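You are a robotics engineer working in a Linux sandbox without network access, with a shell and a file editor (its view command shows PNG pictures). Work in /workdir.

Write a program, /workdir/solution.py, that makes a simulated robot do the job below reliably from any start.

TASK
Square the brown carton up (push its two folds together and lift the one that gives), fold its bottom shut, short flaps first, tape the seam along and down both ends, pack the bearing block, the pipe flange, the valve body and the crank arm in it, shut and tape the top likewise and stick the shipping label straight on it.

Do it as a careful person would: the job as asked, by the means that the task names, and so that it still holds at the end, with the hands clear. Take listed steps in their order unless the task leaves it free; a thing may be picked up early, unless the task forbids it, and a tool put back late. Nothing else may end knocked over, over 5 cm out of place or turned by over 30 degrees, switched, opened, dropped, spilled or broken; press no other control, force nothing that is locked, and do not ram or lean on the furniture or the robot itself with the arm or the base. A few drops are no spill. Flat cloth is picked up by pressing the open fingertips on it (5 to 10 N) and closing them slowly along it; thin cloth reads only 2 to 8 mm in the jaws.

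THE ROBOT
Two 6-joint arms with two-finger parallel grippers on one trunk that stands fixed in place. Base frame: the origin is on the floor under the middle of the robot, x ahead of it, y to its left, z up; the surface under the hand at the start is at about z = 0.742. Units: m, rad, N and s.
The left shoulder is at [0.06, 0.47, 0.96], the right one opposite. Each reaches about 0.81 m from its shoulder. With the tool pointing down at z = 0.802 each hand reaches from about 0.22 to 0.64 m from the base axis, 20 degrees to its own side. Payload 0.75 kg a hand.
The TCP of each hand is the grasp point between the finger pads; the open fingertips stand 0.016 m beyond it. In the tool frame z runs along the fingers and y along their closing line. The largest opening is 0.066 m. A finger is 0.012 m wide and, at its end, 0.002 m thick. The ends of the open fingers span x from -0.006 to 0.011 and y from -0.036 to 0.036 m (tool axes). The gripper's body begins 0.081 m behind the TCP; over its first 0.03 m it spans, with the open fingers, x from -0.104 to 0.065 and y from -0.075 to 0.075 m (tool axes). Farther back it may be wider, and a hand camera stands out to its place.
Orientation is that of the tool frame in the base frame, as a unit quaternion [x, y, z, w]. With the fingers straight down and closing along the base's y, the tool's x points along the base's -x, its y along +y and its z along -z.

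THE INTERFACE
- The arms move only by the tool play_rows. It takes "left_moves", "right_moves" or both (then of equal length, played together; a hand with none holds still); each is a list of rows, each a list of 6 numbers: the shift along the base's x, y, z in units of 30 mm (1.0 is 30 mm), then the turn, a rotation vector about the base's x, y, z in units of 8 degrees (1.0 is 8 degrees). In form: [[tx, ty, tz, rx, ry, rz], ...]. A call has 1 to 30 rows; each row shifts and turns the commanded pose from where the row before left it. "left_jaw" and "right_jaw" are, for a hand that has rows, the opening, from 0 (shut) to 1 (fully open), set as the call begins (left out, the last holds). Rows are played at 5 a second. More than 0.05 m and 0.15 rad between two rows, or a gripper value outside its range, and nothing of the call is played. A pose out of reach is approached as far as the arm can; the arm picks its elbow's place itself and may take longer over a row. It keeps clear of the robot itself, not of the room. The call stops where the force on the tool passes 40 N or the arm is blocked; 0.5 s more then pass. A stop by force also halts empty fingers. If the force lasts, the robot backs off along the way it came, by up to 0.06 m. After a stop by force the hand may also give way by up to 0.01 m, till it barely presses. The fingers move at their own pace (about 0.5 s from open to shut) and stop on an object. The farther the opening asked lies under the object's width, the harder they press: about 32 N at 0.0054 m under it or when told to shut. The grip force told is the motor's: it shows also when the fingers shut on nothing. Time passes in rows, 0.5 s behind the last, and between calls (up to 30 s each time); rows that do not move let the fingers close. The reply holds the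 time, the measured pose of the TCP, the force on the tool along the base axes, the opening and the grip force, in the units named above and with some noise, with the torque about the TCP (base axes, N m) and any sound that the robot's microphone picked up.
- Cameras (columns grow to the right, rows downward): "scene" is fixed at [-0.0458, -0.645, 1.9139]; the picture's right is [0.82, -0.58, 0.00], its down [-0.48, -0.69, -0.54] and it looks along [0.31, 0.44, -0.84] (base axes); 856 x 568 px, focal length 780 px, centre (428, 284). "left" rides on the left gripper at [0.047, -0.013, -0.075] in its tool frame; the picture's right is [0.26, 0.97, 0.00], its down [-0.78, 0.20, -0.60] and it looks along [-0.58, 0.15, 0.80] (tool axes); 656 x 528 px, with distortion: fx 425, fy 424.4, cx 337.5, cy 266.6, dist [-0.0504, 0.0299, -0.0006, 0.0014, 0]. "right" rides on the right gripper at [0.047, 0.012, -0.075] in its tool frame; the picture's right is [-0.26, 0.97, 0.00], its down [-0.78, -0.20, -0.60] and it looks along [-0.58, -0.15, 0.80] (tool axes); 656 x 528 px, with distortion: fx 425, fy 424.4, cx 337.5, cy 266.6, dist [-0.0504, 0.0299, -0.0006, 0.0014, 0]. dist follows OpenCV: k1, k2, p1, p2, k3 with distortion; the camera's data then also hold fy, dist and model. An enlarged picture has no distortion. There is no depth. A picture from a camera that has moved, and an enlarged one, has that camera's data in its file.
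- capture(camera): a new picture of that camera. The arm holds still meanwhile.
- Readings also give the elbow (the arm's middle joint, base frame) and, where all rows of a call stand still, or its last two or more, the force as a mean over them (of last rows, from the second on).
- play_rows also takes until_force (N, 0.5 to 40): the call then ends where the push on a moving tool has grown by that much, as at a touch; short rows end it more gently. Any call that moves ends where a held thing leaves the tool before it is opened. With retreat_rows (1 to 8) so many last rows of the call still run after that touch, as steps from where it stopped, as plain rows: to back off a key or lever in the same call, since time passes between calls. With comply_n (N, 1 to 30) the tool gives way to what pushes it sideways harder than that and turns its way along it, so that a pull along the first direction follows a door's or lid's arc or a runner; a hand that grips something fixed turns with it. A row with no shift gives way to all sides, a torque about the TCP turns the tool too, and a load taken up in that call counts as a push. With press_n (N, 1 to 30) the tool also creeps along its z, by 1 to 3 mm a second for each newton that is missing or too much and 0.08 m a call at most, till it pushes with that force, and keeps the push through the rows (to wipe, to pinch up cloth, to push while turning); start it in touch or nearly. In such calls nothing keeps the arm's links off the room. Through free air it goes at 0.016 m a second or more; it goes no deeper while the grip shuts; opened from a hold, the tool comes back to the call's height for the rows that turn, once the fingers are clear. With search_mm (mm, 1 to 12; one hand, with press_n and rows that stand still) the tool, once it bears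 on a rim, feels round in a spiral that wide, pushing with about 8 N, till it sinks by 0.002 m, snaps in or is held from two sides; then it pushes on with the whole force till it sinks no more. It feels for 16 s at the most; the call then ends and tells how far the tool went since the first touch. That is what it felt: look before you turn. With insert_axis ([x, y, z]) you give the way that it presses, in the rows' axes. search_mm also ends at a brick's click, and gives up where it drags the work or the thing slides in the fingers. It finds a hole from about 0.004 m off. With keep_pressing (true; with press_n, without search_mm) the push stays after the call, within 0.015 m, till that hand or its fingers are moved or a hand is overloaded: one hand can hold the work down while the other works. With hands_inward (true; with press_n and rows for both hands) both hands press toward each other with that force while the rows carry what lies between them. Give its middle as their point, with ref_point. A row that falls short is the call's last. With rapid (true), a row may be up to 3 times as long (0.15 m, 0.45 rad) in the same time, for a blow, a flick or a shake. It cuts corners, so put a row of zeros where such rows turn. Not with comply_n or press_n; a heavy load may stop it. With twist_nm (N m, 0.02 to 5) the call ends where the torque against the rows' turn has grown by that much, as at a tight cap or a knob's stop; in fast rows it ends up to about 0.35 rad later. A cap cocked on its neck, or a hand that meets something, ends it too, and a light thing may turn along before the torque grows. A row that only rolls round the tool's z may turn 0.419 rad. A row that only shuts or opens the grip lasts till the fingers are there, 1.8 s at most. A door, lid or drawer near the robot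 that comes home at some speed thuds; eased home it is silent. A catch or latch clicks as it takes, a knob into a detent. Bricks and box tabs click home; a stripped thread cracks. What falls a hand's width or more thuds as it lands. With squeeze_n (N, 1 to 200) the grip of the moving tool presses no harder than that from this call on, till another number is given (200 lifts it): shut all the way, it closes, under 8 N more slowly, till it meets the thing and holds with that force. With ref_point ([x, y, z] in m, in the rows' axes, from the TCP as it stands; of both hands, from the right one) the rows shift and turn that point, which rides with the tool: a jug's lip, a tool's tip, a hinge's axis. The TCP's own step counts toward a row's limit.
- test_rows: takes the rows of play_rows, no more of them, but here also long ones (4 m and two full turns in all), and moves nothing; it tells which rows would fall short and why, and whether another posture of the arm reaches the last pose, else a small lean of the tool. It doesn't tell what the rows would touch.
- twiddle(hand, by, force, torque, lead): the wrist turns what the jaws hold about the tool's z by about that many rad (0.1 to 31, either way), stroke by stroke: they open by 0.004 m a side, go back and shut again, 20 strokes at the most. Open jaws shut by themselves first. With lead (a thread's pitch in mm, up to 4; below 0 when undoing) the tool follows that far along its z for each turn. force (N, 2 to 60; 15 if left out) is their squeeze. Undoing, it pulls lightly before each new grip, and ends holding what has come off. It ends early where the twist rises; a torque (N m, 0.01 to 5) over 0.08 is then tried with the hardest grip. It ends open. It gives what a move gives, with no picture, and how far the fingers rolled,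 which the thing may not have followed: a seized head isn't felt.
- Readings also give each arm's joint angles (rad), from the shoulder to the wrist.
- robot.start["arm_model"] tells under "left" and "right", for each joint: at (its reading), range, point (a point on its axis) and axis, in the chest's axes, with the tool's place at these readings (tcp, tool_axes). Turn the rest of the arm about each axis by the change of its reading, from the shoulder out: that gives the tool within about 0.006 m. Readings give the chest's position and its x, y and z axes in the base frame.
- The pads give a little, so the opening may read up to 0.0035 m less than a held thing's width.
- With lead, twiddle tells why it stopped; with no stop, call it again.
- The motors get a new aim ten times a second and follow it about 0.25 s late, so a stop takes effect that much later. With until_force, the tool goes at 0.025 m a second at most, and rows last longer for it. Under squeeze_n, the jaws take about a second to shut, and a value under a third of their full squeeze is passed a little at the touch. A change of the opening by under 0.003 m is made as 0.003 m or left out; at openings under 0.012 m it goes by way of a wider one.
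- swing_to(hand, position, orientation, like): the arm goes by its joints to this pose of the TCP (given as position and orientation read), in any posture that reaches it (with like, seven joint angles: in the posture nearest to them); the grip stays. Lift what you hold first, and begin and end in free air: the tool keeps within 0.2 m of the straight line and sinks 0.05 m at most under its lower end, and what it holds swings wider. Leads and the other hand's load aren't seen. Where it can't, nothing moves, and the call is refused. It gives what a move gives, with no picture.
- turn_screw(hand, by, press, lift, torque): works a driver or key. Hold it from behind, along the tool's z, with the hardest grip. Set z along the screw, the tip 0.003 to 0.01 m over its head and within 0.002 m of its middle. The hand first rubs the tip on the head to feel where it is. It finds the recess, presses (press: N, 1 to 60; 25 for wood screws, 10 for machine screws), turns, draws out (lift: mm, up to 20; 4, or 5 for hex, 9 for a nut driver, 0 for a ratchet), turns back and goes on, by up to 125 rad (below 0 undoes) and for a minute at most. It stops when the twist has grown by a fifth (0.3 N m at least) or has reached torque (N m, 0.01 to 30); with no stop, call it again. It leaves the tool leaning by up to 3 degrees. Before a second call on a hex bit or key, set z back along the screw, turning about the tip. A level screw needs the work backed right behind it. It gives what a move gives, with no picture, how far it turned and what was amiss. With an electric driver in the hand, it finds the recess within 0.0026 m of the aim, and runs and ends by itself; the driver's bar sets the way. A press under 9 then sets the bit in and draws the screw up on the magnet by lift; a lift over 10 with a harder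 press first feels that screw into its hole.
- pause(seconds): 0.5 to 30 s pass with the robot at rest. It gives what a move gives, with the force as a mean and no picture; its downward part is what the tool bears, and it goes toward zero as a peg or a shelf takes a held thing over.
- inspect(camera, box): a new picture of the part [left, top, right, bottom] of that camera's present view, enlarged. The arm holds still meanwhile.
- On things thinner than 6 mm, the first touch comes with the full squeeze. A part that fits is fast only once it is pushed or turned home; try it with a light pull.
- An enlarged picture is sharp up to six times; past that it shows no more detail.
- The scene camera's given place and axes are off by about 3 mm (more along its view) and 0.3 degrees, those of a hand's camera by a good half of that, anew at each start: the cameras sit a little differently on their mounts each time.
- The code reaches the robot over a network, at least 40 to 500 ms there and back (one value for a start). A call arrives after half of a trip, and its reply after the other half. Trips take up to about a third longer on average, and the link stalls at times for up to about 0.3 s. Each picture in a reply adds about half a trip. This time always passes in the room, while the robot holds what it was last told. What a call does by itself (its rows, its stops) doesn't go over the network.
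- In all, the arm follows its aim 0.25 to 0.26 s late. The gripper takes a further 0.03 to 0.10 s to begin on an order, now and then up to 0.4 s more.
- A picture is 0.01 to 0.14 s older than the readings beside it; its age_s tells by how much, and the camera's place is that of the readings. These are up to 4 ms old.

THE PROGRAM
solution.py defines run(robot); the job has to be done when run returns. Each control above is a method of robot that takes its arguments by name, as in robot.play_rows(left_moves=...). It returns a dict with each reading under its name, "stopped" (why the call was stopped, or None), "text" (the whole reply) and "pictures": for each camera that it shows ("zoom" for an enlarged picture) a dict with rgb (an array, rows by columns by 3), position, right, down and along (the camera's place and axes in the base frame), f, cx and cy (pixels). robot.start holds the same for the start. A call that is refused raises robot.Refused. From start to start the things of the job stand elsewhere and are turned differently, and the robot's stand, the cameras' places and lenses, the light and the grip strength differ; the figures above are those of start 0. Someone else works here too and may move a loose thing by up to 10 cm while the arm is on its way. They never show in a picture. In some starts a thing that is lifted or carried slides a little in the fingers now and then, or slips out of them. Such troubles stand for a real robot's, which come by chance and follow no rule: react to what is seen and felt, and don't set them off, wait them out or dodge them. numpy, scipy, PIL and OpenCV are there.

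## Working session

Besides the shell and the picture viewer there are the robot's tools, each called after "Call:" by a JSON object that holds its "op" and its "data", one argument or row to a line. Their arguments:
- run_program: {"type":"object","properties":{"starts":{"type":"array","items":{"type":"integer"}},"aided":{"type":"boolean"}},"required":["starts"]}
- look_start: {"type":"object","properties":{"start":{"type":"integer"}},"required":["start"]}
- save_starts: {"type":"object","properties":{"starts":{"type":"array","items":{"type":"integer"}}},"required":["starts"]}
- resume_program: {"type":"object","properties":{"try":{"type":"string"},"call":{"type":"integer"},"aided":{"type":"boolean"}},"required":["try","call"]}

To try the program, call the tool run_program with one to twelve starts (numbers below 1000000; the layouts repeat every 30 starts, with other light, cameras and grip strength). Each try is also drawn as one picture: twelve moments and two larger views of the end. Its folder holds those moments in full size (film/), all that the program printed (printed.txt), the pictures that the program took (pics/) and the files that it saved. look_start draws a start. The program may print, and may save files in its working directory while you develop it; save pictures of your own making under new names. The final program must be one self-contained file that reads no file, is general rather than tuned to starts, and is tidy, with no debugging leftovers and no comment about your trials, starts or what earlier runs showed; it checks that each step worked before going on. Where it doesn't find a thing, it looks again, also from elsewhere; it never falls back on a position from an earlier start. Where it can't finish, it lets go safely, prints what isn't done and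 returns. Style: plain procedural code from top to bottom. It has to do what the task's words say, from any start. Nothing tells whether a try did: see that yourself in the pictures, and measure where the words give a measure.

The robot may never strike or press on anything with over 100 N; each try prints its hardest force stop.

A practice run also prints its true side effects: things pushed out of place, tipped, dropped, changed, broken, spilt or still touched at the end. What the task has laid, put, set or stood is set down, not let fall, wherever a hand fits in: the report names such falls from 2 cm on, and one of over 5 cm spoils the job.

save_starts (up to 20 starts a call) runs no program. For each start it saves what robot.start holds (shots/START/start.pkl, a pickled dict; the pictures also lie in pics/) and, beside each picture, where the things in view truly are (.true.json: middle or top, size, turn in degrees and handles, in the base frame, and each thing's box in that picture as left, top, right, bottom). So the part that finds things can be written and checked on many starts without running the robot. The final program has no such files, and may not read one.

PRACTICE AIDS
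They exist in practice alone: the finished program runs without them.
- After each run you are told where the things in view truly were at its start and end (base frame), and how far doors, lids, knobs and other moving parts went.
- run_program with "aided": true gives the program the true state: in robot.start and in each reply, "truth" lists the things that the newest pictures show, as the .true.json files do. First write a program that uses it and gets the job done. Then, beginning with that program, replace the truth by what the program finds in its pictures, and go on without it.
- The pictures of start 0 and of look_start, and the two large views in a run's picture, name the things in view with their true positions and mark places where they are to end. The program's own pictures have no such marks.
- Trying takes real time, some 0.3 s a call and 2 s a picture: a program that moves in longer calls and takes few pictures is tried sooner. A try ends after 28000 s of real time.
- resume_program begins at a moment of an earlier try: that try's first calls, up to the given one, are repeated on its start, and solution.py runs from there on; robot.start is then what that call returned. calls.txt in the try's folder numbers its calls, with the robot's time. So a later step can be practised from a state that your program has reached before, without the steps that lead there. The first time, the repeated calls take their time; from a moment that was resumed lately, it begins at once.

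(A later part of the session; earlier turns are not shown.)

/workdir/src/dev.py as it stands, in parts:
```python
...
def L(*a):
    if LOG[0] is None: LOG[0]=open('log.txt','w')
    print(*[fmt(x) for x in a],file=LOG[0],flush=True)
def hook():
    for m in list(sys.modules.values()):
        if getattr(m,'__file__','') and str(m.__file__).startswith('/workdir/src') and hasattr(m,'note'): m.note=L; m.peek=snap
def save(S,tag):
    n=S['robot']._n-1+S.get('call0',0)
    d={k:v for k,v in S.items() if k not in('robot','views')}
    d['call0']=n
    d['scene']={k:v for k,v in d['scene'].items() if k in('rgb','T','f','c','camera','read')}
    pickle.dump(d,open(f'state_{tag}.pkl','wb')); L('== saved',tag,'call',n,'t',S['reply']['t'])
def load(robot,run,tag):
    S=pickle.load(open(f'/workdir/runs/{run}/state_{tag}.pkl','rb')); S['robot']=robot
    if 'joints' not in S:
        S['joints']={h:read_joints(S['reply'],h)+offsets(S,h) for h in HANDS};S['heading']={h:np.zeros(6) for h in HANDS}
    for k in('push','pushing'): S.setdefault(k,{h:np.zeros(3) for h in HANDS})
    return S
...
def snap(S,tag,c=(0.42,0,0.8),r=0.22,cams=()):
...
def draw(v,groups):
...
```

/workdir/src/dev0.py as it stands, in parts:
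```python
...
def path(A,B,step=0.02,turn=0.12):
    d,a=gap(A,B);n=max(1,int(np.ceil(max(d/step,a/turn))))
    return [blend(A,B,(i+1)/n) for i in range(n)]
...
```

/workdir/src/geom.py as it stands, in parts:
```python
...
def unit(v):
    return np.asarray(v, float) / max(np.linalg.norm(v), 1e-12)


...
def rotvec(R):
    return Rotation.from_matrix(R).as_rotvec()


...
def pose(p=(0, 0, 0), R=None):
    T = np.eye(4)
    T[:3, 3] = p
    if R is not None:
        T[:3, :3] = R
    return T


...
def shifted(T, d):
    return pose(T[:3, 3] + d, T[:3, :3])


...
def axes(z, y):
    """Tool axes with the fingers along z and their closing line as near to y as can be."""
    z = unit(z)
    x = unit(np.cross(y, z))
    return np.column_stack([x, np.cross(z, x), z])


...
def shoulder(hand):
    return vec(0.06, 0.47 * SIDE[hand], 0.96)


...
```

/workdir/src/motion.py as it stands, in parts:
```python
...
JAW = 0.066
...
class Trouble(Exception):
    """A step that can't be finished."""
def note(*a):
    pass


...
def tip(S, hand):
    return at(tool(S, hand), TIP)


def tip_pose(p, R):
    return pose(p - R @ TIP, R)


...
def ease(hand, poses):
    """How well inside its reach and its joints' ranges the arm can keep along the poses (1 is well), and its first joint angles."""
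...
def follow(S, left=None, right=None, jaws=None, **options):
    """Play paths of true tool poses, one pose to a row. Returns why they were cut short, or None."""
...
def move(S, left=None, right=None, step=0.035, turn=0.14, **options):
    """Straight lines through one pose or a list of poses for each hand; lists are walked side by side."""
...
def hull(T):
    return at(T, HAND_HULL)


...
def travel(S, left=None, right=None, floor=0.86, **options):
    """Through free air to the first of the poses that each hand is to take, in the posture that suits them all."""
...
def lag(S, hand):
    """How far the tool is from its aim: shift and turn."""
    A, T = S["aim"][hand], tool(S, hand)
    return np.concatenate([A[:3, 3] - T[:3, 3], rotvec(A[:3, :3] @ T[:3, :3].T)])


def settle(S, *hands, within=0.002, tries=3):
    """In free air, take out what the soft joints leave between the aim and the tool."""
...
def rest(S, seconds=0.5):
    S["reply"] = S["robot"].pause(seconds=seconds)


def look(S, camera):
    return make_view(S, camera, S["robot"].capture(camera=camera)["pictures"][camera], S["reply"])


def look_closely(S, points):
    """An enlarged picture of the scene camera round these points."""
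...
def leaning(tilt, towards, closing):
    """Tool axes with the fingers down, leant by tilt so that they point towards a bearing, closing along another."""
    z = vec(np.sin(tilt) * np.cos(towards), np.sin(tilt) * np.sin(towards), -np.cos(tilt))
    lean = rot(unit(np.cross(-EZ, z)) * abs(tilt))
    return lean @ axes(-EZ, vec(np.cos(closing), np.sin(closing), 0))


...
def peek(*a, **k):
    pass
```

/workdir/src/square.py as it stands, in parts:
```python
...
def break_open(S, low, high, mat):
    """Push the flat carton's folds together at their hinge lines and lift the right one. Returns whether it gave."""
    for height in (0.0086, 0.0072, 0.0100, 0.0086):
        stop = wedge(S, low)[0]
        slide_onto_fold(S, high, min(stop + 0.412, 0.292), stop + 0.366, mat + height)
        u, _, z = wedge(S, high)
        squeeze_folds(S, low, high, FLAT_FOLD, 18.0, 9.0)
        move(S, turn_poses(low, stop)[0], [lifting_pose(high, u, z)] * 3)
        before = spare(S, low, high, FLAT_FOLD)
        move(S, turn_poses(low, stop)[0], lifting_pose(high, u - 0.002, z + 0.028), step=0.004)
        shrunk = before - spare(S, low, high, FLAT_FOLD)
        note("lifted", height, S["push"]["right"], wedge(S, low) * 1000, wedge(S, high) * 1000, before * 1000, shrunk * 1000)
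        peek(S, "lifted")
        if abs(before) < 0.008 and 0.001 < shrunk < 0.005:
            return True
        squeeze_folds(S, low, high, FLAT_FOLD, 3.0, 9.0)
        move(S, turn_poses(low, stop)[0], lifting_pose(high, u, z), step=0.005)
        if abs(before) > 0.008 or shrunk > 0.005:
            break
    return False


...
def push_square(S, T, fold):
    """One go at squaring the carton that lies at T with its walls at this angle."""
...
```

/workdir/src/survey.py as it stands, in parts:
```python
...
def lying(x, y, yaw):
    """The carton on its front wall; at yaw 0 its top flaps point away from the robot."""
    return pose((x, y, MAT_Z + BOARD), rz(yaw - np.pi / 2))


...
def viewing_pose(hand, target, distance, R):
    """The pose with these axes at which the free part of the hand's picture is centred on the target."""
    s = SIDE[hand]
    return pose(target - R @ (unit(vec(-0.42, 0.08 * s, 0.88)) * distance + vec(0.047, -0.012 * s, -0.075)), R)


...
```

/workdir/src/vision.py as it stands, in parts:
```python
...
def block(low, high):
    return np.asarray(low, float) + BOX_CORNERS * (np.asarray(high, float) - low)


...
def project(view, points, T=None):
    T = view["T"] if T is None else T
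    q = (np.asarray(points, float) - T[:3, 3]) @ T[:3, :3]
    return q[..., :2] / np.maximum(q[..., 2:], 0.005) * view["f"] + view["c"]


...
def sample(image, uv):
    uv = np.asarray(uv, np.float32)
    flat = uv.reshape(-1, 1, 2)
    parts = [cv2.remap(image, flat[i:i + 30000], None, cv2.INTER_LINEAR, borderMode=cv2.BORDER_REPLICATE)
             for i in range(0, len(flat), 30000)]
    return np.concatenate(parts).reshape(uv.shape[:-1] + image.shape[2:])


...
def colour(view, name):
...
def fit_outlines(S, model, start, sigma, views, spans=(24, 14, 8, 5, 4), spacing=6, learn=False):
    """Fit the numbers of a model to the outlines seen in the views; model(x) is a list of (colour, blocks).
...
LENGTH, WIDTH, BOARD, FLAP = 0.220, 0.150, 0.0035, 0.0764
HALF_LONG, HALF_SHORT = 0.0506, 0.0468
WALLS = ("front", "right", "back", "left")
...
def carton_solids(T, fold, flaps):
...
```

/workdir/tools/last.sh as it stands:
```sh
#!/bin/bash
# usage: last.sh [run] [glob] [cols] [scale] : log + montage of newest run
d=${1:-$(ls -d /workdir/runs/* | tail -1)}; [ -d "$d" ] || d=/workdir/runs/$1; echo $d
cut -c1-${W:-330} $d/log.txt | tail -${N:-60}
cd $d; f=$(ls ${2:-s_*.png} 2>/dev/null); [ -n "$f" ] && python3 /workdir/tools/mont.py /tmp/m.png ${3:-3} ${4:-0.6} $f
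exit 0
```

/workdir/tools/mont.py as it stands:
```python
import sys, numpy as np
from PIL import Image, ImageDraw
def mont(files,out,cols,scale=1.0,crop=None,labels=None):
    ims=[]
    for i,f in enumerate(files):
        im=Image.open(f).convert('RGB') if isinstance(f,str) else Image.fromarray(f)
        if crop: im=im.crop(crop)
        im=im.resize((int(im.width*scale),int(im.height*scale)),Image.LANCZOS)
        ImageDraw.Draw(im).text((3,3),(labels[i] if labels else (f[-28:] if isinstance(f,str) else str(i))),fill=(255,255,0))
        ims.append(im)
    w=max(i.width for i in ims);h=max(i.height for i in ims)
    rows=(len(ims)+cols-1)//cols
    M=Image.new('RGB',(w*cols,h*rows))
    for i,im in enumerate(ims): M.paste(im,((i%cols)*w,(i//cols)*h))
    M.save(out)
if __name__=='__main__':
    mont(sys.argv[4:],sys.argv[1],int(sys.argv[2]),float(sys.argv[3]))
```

```bash
cd /workdir
sed -i 's/for height in (0.0086, 0.0072, 0.0100, 0.0086)/for height in (0.0092, 0.0078, 0.0106, 0.0092)/' src/square.py
cat > src/carton.py <<'E'
from survey import *

# ---------------------------------------------------------------- finding the carton in any stance

FLAP_KEYS = [(wall, end) for end in (-1, 1) for wall in WALLS]
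SHUT = np.pi / 2


def carton_state(stance, x, y, yaw, fold=np.pi / 2, flaps=None):
    return {"stance": stance, "place": vec(x, y, yaw), "fold": fold, "flaps": dict(flaps or {})}


def middle_frame(box):
    """Frame in the middle between the walls, with the axes of the carton's own."""
    x, y, yaw = box["place"]
    tip_, z = {"lying": (0.0, BOARD + WIDTH / 2 * np.sin(box["fold"])), "bottom up": (-np.pi / 2, HALF_LONG + FLAP),
               "upright": (np.pi / 2, HALF_LONG + BOARD / 2)}[box["stance"]]
    return pose((x, y, MAT_Z + z), rz(yaw - np.pi / 2) @ rot(EX * tip_))


def front_frame(box):
    return middle_frame(box) @ pose(-WIDTH / 2 * vec(np.cos(box["fold"]), 0, np.sin(box["fold"])))


def box_solids(box):
    return carton_solids(front_frame(box), box["fold"], box["flaps"])


def surface_points(solids, count=5):
    """Points spread through a set of blocks."""
    share = np.random.default_rng(0).uniform(0.04, 0.96, (len(solids), count * count, 3))
    return (solids[:, :1] + np.einsum("kni,kij->knj", share, solids[:, [4, 2, 1]] - solids[:, :1])).reshape(-1, 3)


def best_place(views, name, points, centre, shifts, turns):
    """The shift and turn about the centre that put the most of the points on the colour in all views, and that share."""
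    best = (-1.0, None, None)
    for turn in turns:
        moved = ((points - centre) @ rz(turn).T + centre)[None] + shifts[:, None]
        total = 0.0
        for view in views:
            known = np.where(view["hidden"] > 0, np.float32(0.6), colour(view, name))
            total = total + sample(cv2.copyMakeBorder(known, 1, 1, 1, 1, cv2.BORDER_CONSTANT, value=0.5), project(view, moved) + 1).mean(1)
        total = total / len(views) - 0.05 * np.linalg.norm(shifts, axis=1) - 0.01 * abs(turn)
        best = max(best, (total.max(), shifts[np.argmax(total)], turn), key=lambda b: b[0])
    return best[1], best[2], best[0]


def shift_grid(span, step):
    line = np.arange(-round(span / step), round(span / step) + 1) * step
    return np.array([(x, y, 0.0) for x in line for y in line])


def fit_carton(S, box, views, loose=(), fold_spread=0.1):
    """Fit the carton's place, the angle of its walls and of the loose flaps. Returns it and the share of its outline that agrees."""
    def state(x):
        return carton_state(box["stance"], *x[:4], box["flaps"] | dict(zip(loose, x[4:])))

    def attempt(start):
        sigma = np.concatenate([vec(0.03, 0.03, 0.15, fold_spread), np.full(len(loose), 0.3)])
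        x, _, counts = fit_outlines(S, lambda x: [("card", box_solids(state(x)))], start, sigma, views, (30, 20, 12, 8, 5, 4), 8)
        return state(x), counts[:, 1].sum() / max(counts[:, 0].sum(), 60)

    start = np.concatenate([box["place"], [box["fold"]], [box["flaps"].get(key, 0.0) for key in loose]])
    found = attempt(start)
    if found[1] < 0.7:
        shift, turn, _ = best_place(views, "card", surface_points(box_solids(box), 3), middle_frame(box)[:3, 3], shift_grid(0.13, 0.013),
                                    np.arange(-40, 41, 8) * DEG)
        start[:3] += (shift[0], shift[1], turn)
        found = max(found, attempt(start), key=lambda f: f[1])
    note("carton fit", found[0]["place"][:2], found[0]["place"][2] / DEG, found[0]["fold"] / DEG, [found[0]["flaps"][k] / DEG for k in loose], found[1])
    return found


def lookout(hand, target, swing=0.0, distance=0.40):
    """A pose on the hand's own side from which its camera sees the target."""
    bearing = np.arctan2(*(target - shoulder(hand))[1::-1]) + swing
    return viewing_pose(hand, target, distance, leaning(15 * DEG, bearing, bearing + np.pi / 2))


def find_carton(S, box, hands=HANDS, loose=(), fold_spread=0.1):
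    """Look at the carton with these hands and the scene camera, from other places too if the first pictures don't settle it."""
    best = (box, 0.0)
    for swing in (0.0, 25 * DEG, -20 * DEG):
        target = middle_frame(best[0] if best[1] > 0.4 else box)[:3, 3]
        travel(S, **{hand: lookout(hand, target, SIDE[hand] * swing) for hand in hands}, floor=1.03)
        rest(S)
        views = [look(S, hand) for hand in hands] + [look_closely(S, target + block((-0.17, -0.2, -0.1), (0.17, 0.2, 0.14)))]
        best = max(best, fit_carton(S, box, views, loose, fold_spread), key=lambda f: f[1])
        show_fit(views, [("card", box_solids(best[0]))])
        if best[1] > 0.6:
            break
    if best[1] < 0.4:
        raise Trouble("the carton can't be made out")
    S["box"] = best[0]
    return best[0]


# ---------------------------------------------------------------- turning the carton over between two hands


def pad_pose(T, axis, half, line, tilt, rolled):
    """A hand with its fingertips on the face of T that looks along the axis; tilt rolls it about the line between them."""
    first = np.cross(axis, EY)
    y = np.cos(line) * EY + np.sin(line) * first
    R = axes(-np.cos(tilt) * axis + np.sin(tilt) * np.cross(axis, y), -y if rolled else y)
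    return T @ tip_pose(axis * (half + 0.0045 * abs(np.sin(tilt))), R)


def carry_frames(start, end, about):
    """The carton's way: up, round by the turn about its own axis and across, and down; with the share of the way."""
    high = MAT_Z + 0.195
    yaw = rotvec(end[:3, :3] @ (start[:3, :3] @ rot(about)).T)[2]
    a, b = vec(*start[:2, 3], high), vec(*end[:2, 3], high)
    middle = [(pose(a + min(1.0, 0.3 + 1.4 * s) * (b - a), rz(s * yaw) @ start[:3, :3] @ rot(s * about)), s) for s in np.linspace(0, 1, 13)]
    return [(start, 0.0)] + middle + [(end, 1.0)]


def plan_carry(hand, frames, axis, half):
    """The best way for a hand to keep its fingertips on its face of the carton all along."""
    best = (-np.inf, None)
    for line in np.arange(0, 180, 45) * DEG:
        for first, last in vec(*[(a, b) for a in (-45, -25, 25, 45) for b in (-45, -25, 25, 45)]) * DEG:
            for rolled in (False, True):
                poses = [pad_pose(T, axis, half, line, first + s * (last - first), rolled) for T, s in frames]
                body = min(hull(T)[4:, 2].min() for T in poses)
                score = min(1.0, (body - (0.795 if hand == "left" else 0.780)) / 0.025) - 0.05 * abs(last - first)
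                if score > best[0]:
                    score = min(score, ease(hand, poses[::2])[0] - 0.05 * abs(last - first))
                    if score > best[0]:
                        best = (score, poses, (line / DEG, first / DEG, last / DEG, rolled, body))
    note("carry", hand, best[0], best[2])
    return best[:2]


def carry_plans(box, goal, about):
    frames = carry_frames(middle_frame(box), middle_frame(goal), about)
    axis = np.abs(unit(about))
    half = (LENGTH if axis[0] else WIDTH) / 2 + BOARD
    leftward = axis * np.sign((frames[0][0][:3, :3] @ axis)[1])
    plans = {hand: plan_carry(hand, frames, SIDE[hand] * leftward, half) for hand in HANDS}
    return min(p[0] for p in plans.values()), {hand: p[1] for hand, p in plans.items()}, [T[:3, :3] @ leftward for T, _ in frames], half


def turn_over(S, plan, force=6.0):
    """Take the carton between the left hand's shut fingers and the right hand's open ones, turn it and set it down."""
    _, poses, leftward, half = plan

    def apart(k, out, up=0.0):
        return [shifted(poses[hand][k], SIDE[hand] * out * leftward[k] + up * EZ) for hand in HANDS]

    def squeeze(k, newton):
        S["push"] = {hand: -SIDE[hand] * newton * leftward[k] for hand in HANDS}

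    def held():
        note("span", np.linalg.norm(tip(S, "left") - tip(S, "right")) - 2 * half, lag(S, "left")[:3], lag(S, "right")[:3])
        return abs(np.linalg.norm(tip(S, "left") - tip(S, "right")) - 2 * half - 0.004) < 0.014

    travel(S, *([T] + poses[hand] for hand, T in zip(HANDS, apart(0, 0.05, 0.12))), floor=1.03, jaws={"left": 0.0, "right": JAW})
    move(S, *apart(0, 0.03, 0.02))
    move(S, *apart(0, 0.015), step=0.01)
    settle(S, *HANDS)
    move(S, *apart(0, 0.0), step=0.004)
    squeeze(0, force)
    follow(S, *([T] * 4 for T in apart(0, 0.0)))
    peek(S, "held")
    count, kept = len(leftward), held()
    for k in range(1, count):
        if not kept:
            break
        squeeze(k, force)
        move(S, *apart(k, 0.0, 0.012 * (k == count - 1)), step=0.015, turn=0.1)
        kept = held()
        if k in (1, 7, 13): peek(S, "turn%d" % k)
    if kept:
        move(S, *apart(k, 0.0, -0.004), step=0.003)
    squeeze(k, 0.0)
    move(S, *(shifted(S["aim"][hand], SIDE[hand] * 0.025 * leftward[k]) for hand in HANDS), step=0.005)
    peek(S, "down")
    move(S, *(shifted(S["aim"][hand], SIDE[hand] * 0.02 * leftward[k] + (1.03 - S["aim"][hand][2, 3]) * EZ) for hand in HANDS))
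    return kept
E
cat >> src/motion.py <<'E'


def show_fit(*a, **k):
    pass
E
cat >> src/dev.py <<'E'
NF=[0]
def show_fit_(views,groups):
    NF[0]+=1
    cv2.imwrite(f'f_{NF[0]:03d}.png',np.hstack([cv2.resize(draw(v,groups),(int(v['rgb'].shape[1]*400/v['rgb'].shape[0]),400),interpolation=cv2.INTER_AREA) for v in views])[...,::-1])
E
sed -i 's/m.peek=snap/m.peek=snap; m.show_fit=show_fit_/' src/dev.py
cat > solution.py <<'E'
import sys; sys.path[:0]=['/workdir/src','/workdir/tools']
from carton import *
from dev import *
import time
hook()
def run(robot):
    S=load(robot,'027_start8','free')
    p=at(lying(*S['flat']),(0.08,0,0))
    t=time.process_time()
    box=find_carton(S,carton_state('lying',p[0],p[1],S['flat'][2],88*DEG));L('cpu',time.process_time()-t)
    goal=carton_state('bottom up',0.40,-0.04,60*DEG)
    plan=carry_plans(box,goal,-np.pi/2*EX);L('cpu',time.process_time()-t)
    turn_over(S,plan)
    box=find_carton(S,goal);snap(S,'end')
    save(S,'up')
E
```

```text
(no output)
```

Call:
{"op": "resume_program", "data": {
  "try": "027_start8",
  "call": 85,
  "aided": true
}}

```text
start 8: the program crashed; ended at 181 s after 32 calls; force stops 0; side effects: none; picture: runs/028_start8/film.png
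truly, at the start (base frame, m): brown carton middle [0.447, 0.015, 0.744], turned -75.0 degrees; bearing block middle [0.4, 0.297, 0.754], turned 110.0 degrees; brown carton inside top [0.404, 0.003, 0.82], turned -75.0 degrees; pipe flange middle [0.323, -0.298, 0.757], turned 79.0 degrees; valve body middle [0.474, 0.313, 0.757], turned -98.0 degrees; crank arm middle [0.445, -0.506, 0.752], turned -4.0 degrees; shipping label middle [0.586, 0.265, 0.815], turned -107.0 degrees; brown carton back bottom flap middle [0.4, -0.153, 0.753], turned to 0.0 degrees (shut 90.0, open 0.0); brown carton front bottom flap middle [0.361, -0.008, 0.744], turned to 0.0 degrees (shut 90.0, open 0.0); brown carton left wall middle [0.438, 0.049, 0.75], turned to 2.0 degrees (shut 90.0, open 0.0); brown carton left bottom flap middle [0.356, 0.027, 0.75], turned to 0.0 degrees (shut 90.0, open 0.0); brown carton back wall middle [0.485, -0.13, 0.753], turned to 178.0 degrees (shut 90.0, open 0.0); brown carton left top flap middle [0.52, 0.07, 0.75], turned to 0.0 degrees (shut 90.0, open 0.0); label feeder middle [0.611, 0.258, 0.777], turned -107.0 degrees; brown carton front top flap middle [0.533, 0.037, 0.744], turned to 0.0 degrees (shut 90.0, open 0.0); brown carton back top flap middle [0.571, -0.107, 0.753], turned to 0.0 degrees (shut 90.0, open 0.0)
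truly, at the end (base frame, m): brown carton middle [0.466, -0.016, 0.744], turned -73.0 degrees; bearing block middle [0.4, 0.297, 0.754], turned 110.0 degrees; brown carton inside top [0.423, -0.029, 0.82], turned -73.0 degrees; pipe flange middle [0.323, -0.298, 0.757], turned 79.0 degrees; valve body middle [0.474, 0.313, 0.757], turned -98.0 degrees; crank arm middle [0.445, -0.506, 0.752], turned -4.0 degrees; shipping label middle [0.586, 0.265, 0.815], turned -107.0 degrees; brown carton back bottom flap middle [0.4, -0.106, 0.882], turned to 0.0 degrees (shut 90.0, open 0.0); brown carton back wall middle [0.485, -0.081, 0.882], turned to 116.6 degrees (shut 90.0, open 0.0); brown carton left bottom flap middle [0.362, 0.034, 0.814], turned to -0.0 degrees (shut 90.0, open 0.0); brown carton right bottom flap middle [0.426, -0.18, 0.812], turned to 0.0 degrees (shut 90.0, open 0.0); brown carton left wall middle [0.444, 0.059, 0.814], turned to 63.4 degrees (shut 90.0, open 0.0); brown carton right wall middle [0.507, -0.156, 0.812], turned to 63.4 degrees (shut 90.0, open 0.0); brown carton left top flap middle [0.525, 0.083, 0.814], turned to -0.0 degrees (shut 90.0, open 0.0); brown carton back top flap middle [0.57, -0.055, 0.882], turned to 0.0 degrees (shut 90.0, open 0.0); brown carton right top flap middle [0.589, -0.131, 0.812], turned to 0.0 degrees (shut 90.0, open 0.0)
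truly, parts that move: brown carton back bottom flap turns from 90 (shut) to 0 (open) degrees: 0 at the start, 0 to 0 on the way, 0 at the end; brown carton front bottom flap turns from 90 (shut) to 0 (open) degrees: 0 at the start, 0 to 1.3 on the way, 1.2 at the end; brown carton left wall turns from 90 (shut) to 0 (open) degrees: 2 at the start, 2 to 135 on the way, 63.4 at the end; brown carton left bottom flap turns from 90 (shut) to 0 (open) degrees: 0 at the start, 0 to 0 on the way, -0 at the end; brown carton back wall turns from 90 (shut) to 0 (open) degrees: 178 at the start, 45 to 178 on the way, 116.6 at the end; brown carton left top flap turns from 90 (shut) to 0 (open) degrees: 0 at the start, 0 to 0 on the way, -0 at the end; brown carton front top flap turns from 90 (shut) to 0 (open) degrees: 0 at the start, 0 to 0 on the way, 0 at the end; brown carton back top flap turns from 90 (shut) to 0 (open) degrees: 0 at the start, 0 to 0 on the way, 0 at the end
Traceback (most recent call last):
  File "solution.py", line 14, in run
    box=find_carton(S,goal);snap(S,'end')
  File "/workdir/src/carton.py", line 94, in find_carton
    raise Trouble("the carton can't be made out")
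motion.Trouble: the carton can't be made out
```

```bash
cd /workdir; W=170 tools/last.sh "" 's_*' 3 0.5
```

```text
/workdir/runs/028_start8
carton fit [0.476, -0.0643] 14.2877 85.995 [] 0.9203
cpu 0.2025
carry left 0.0631 [135.0, -45.0, -45.0, True, 0.7966]
carry right 0.4589 [0.0, -25.0, 45.0, True, 0.793]
cpu 0.5052
held carton [0.466, -0.035, 0.781] -72.0 20 fbf=1.2 kw=130.9 lw=49.1 rw=49.1
span -0.0333 [0.0115, 0.0135, -0.0028] [0.0149, -0.025, -0.0011]
down carton [0.466, -0.016, 0.744] -73.0 0 fbf=1.2 kw=116.6 lw=63.4 rw=63.4
carton fit [0.4815, -0.0762] 59.7372 88.9277 [] 0.0874
carton fit [0.3998, -0.0393] 58.1996 86.5295 [] 0.0826
carton fit [0.4415, -0.0883] 16.5744 84.581 [] 0.2321
```

View /tmp/m.png

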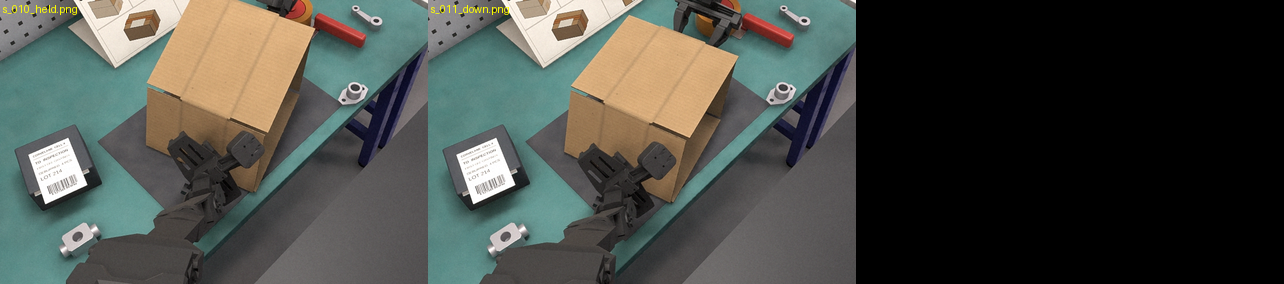

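```bash
cd /workdir; ls; wc -l src/*.py
```

```text
pics
runs
shots
solution.py
src
start0
tools
  181 src/carton.py
   64 src/dev.py
   44 src/dev0.py
  126 src/geom.py
  272 src/motion.py
  178 src/square.py
   93 src/survey.py
  295 src/vision.py
 1253 total
```

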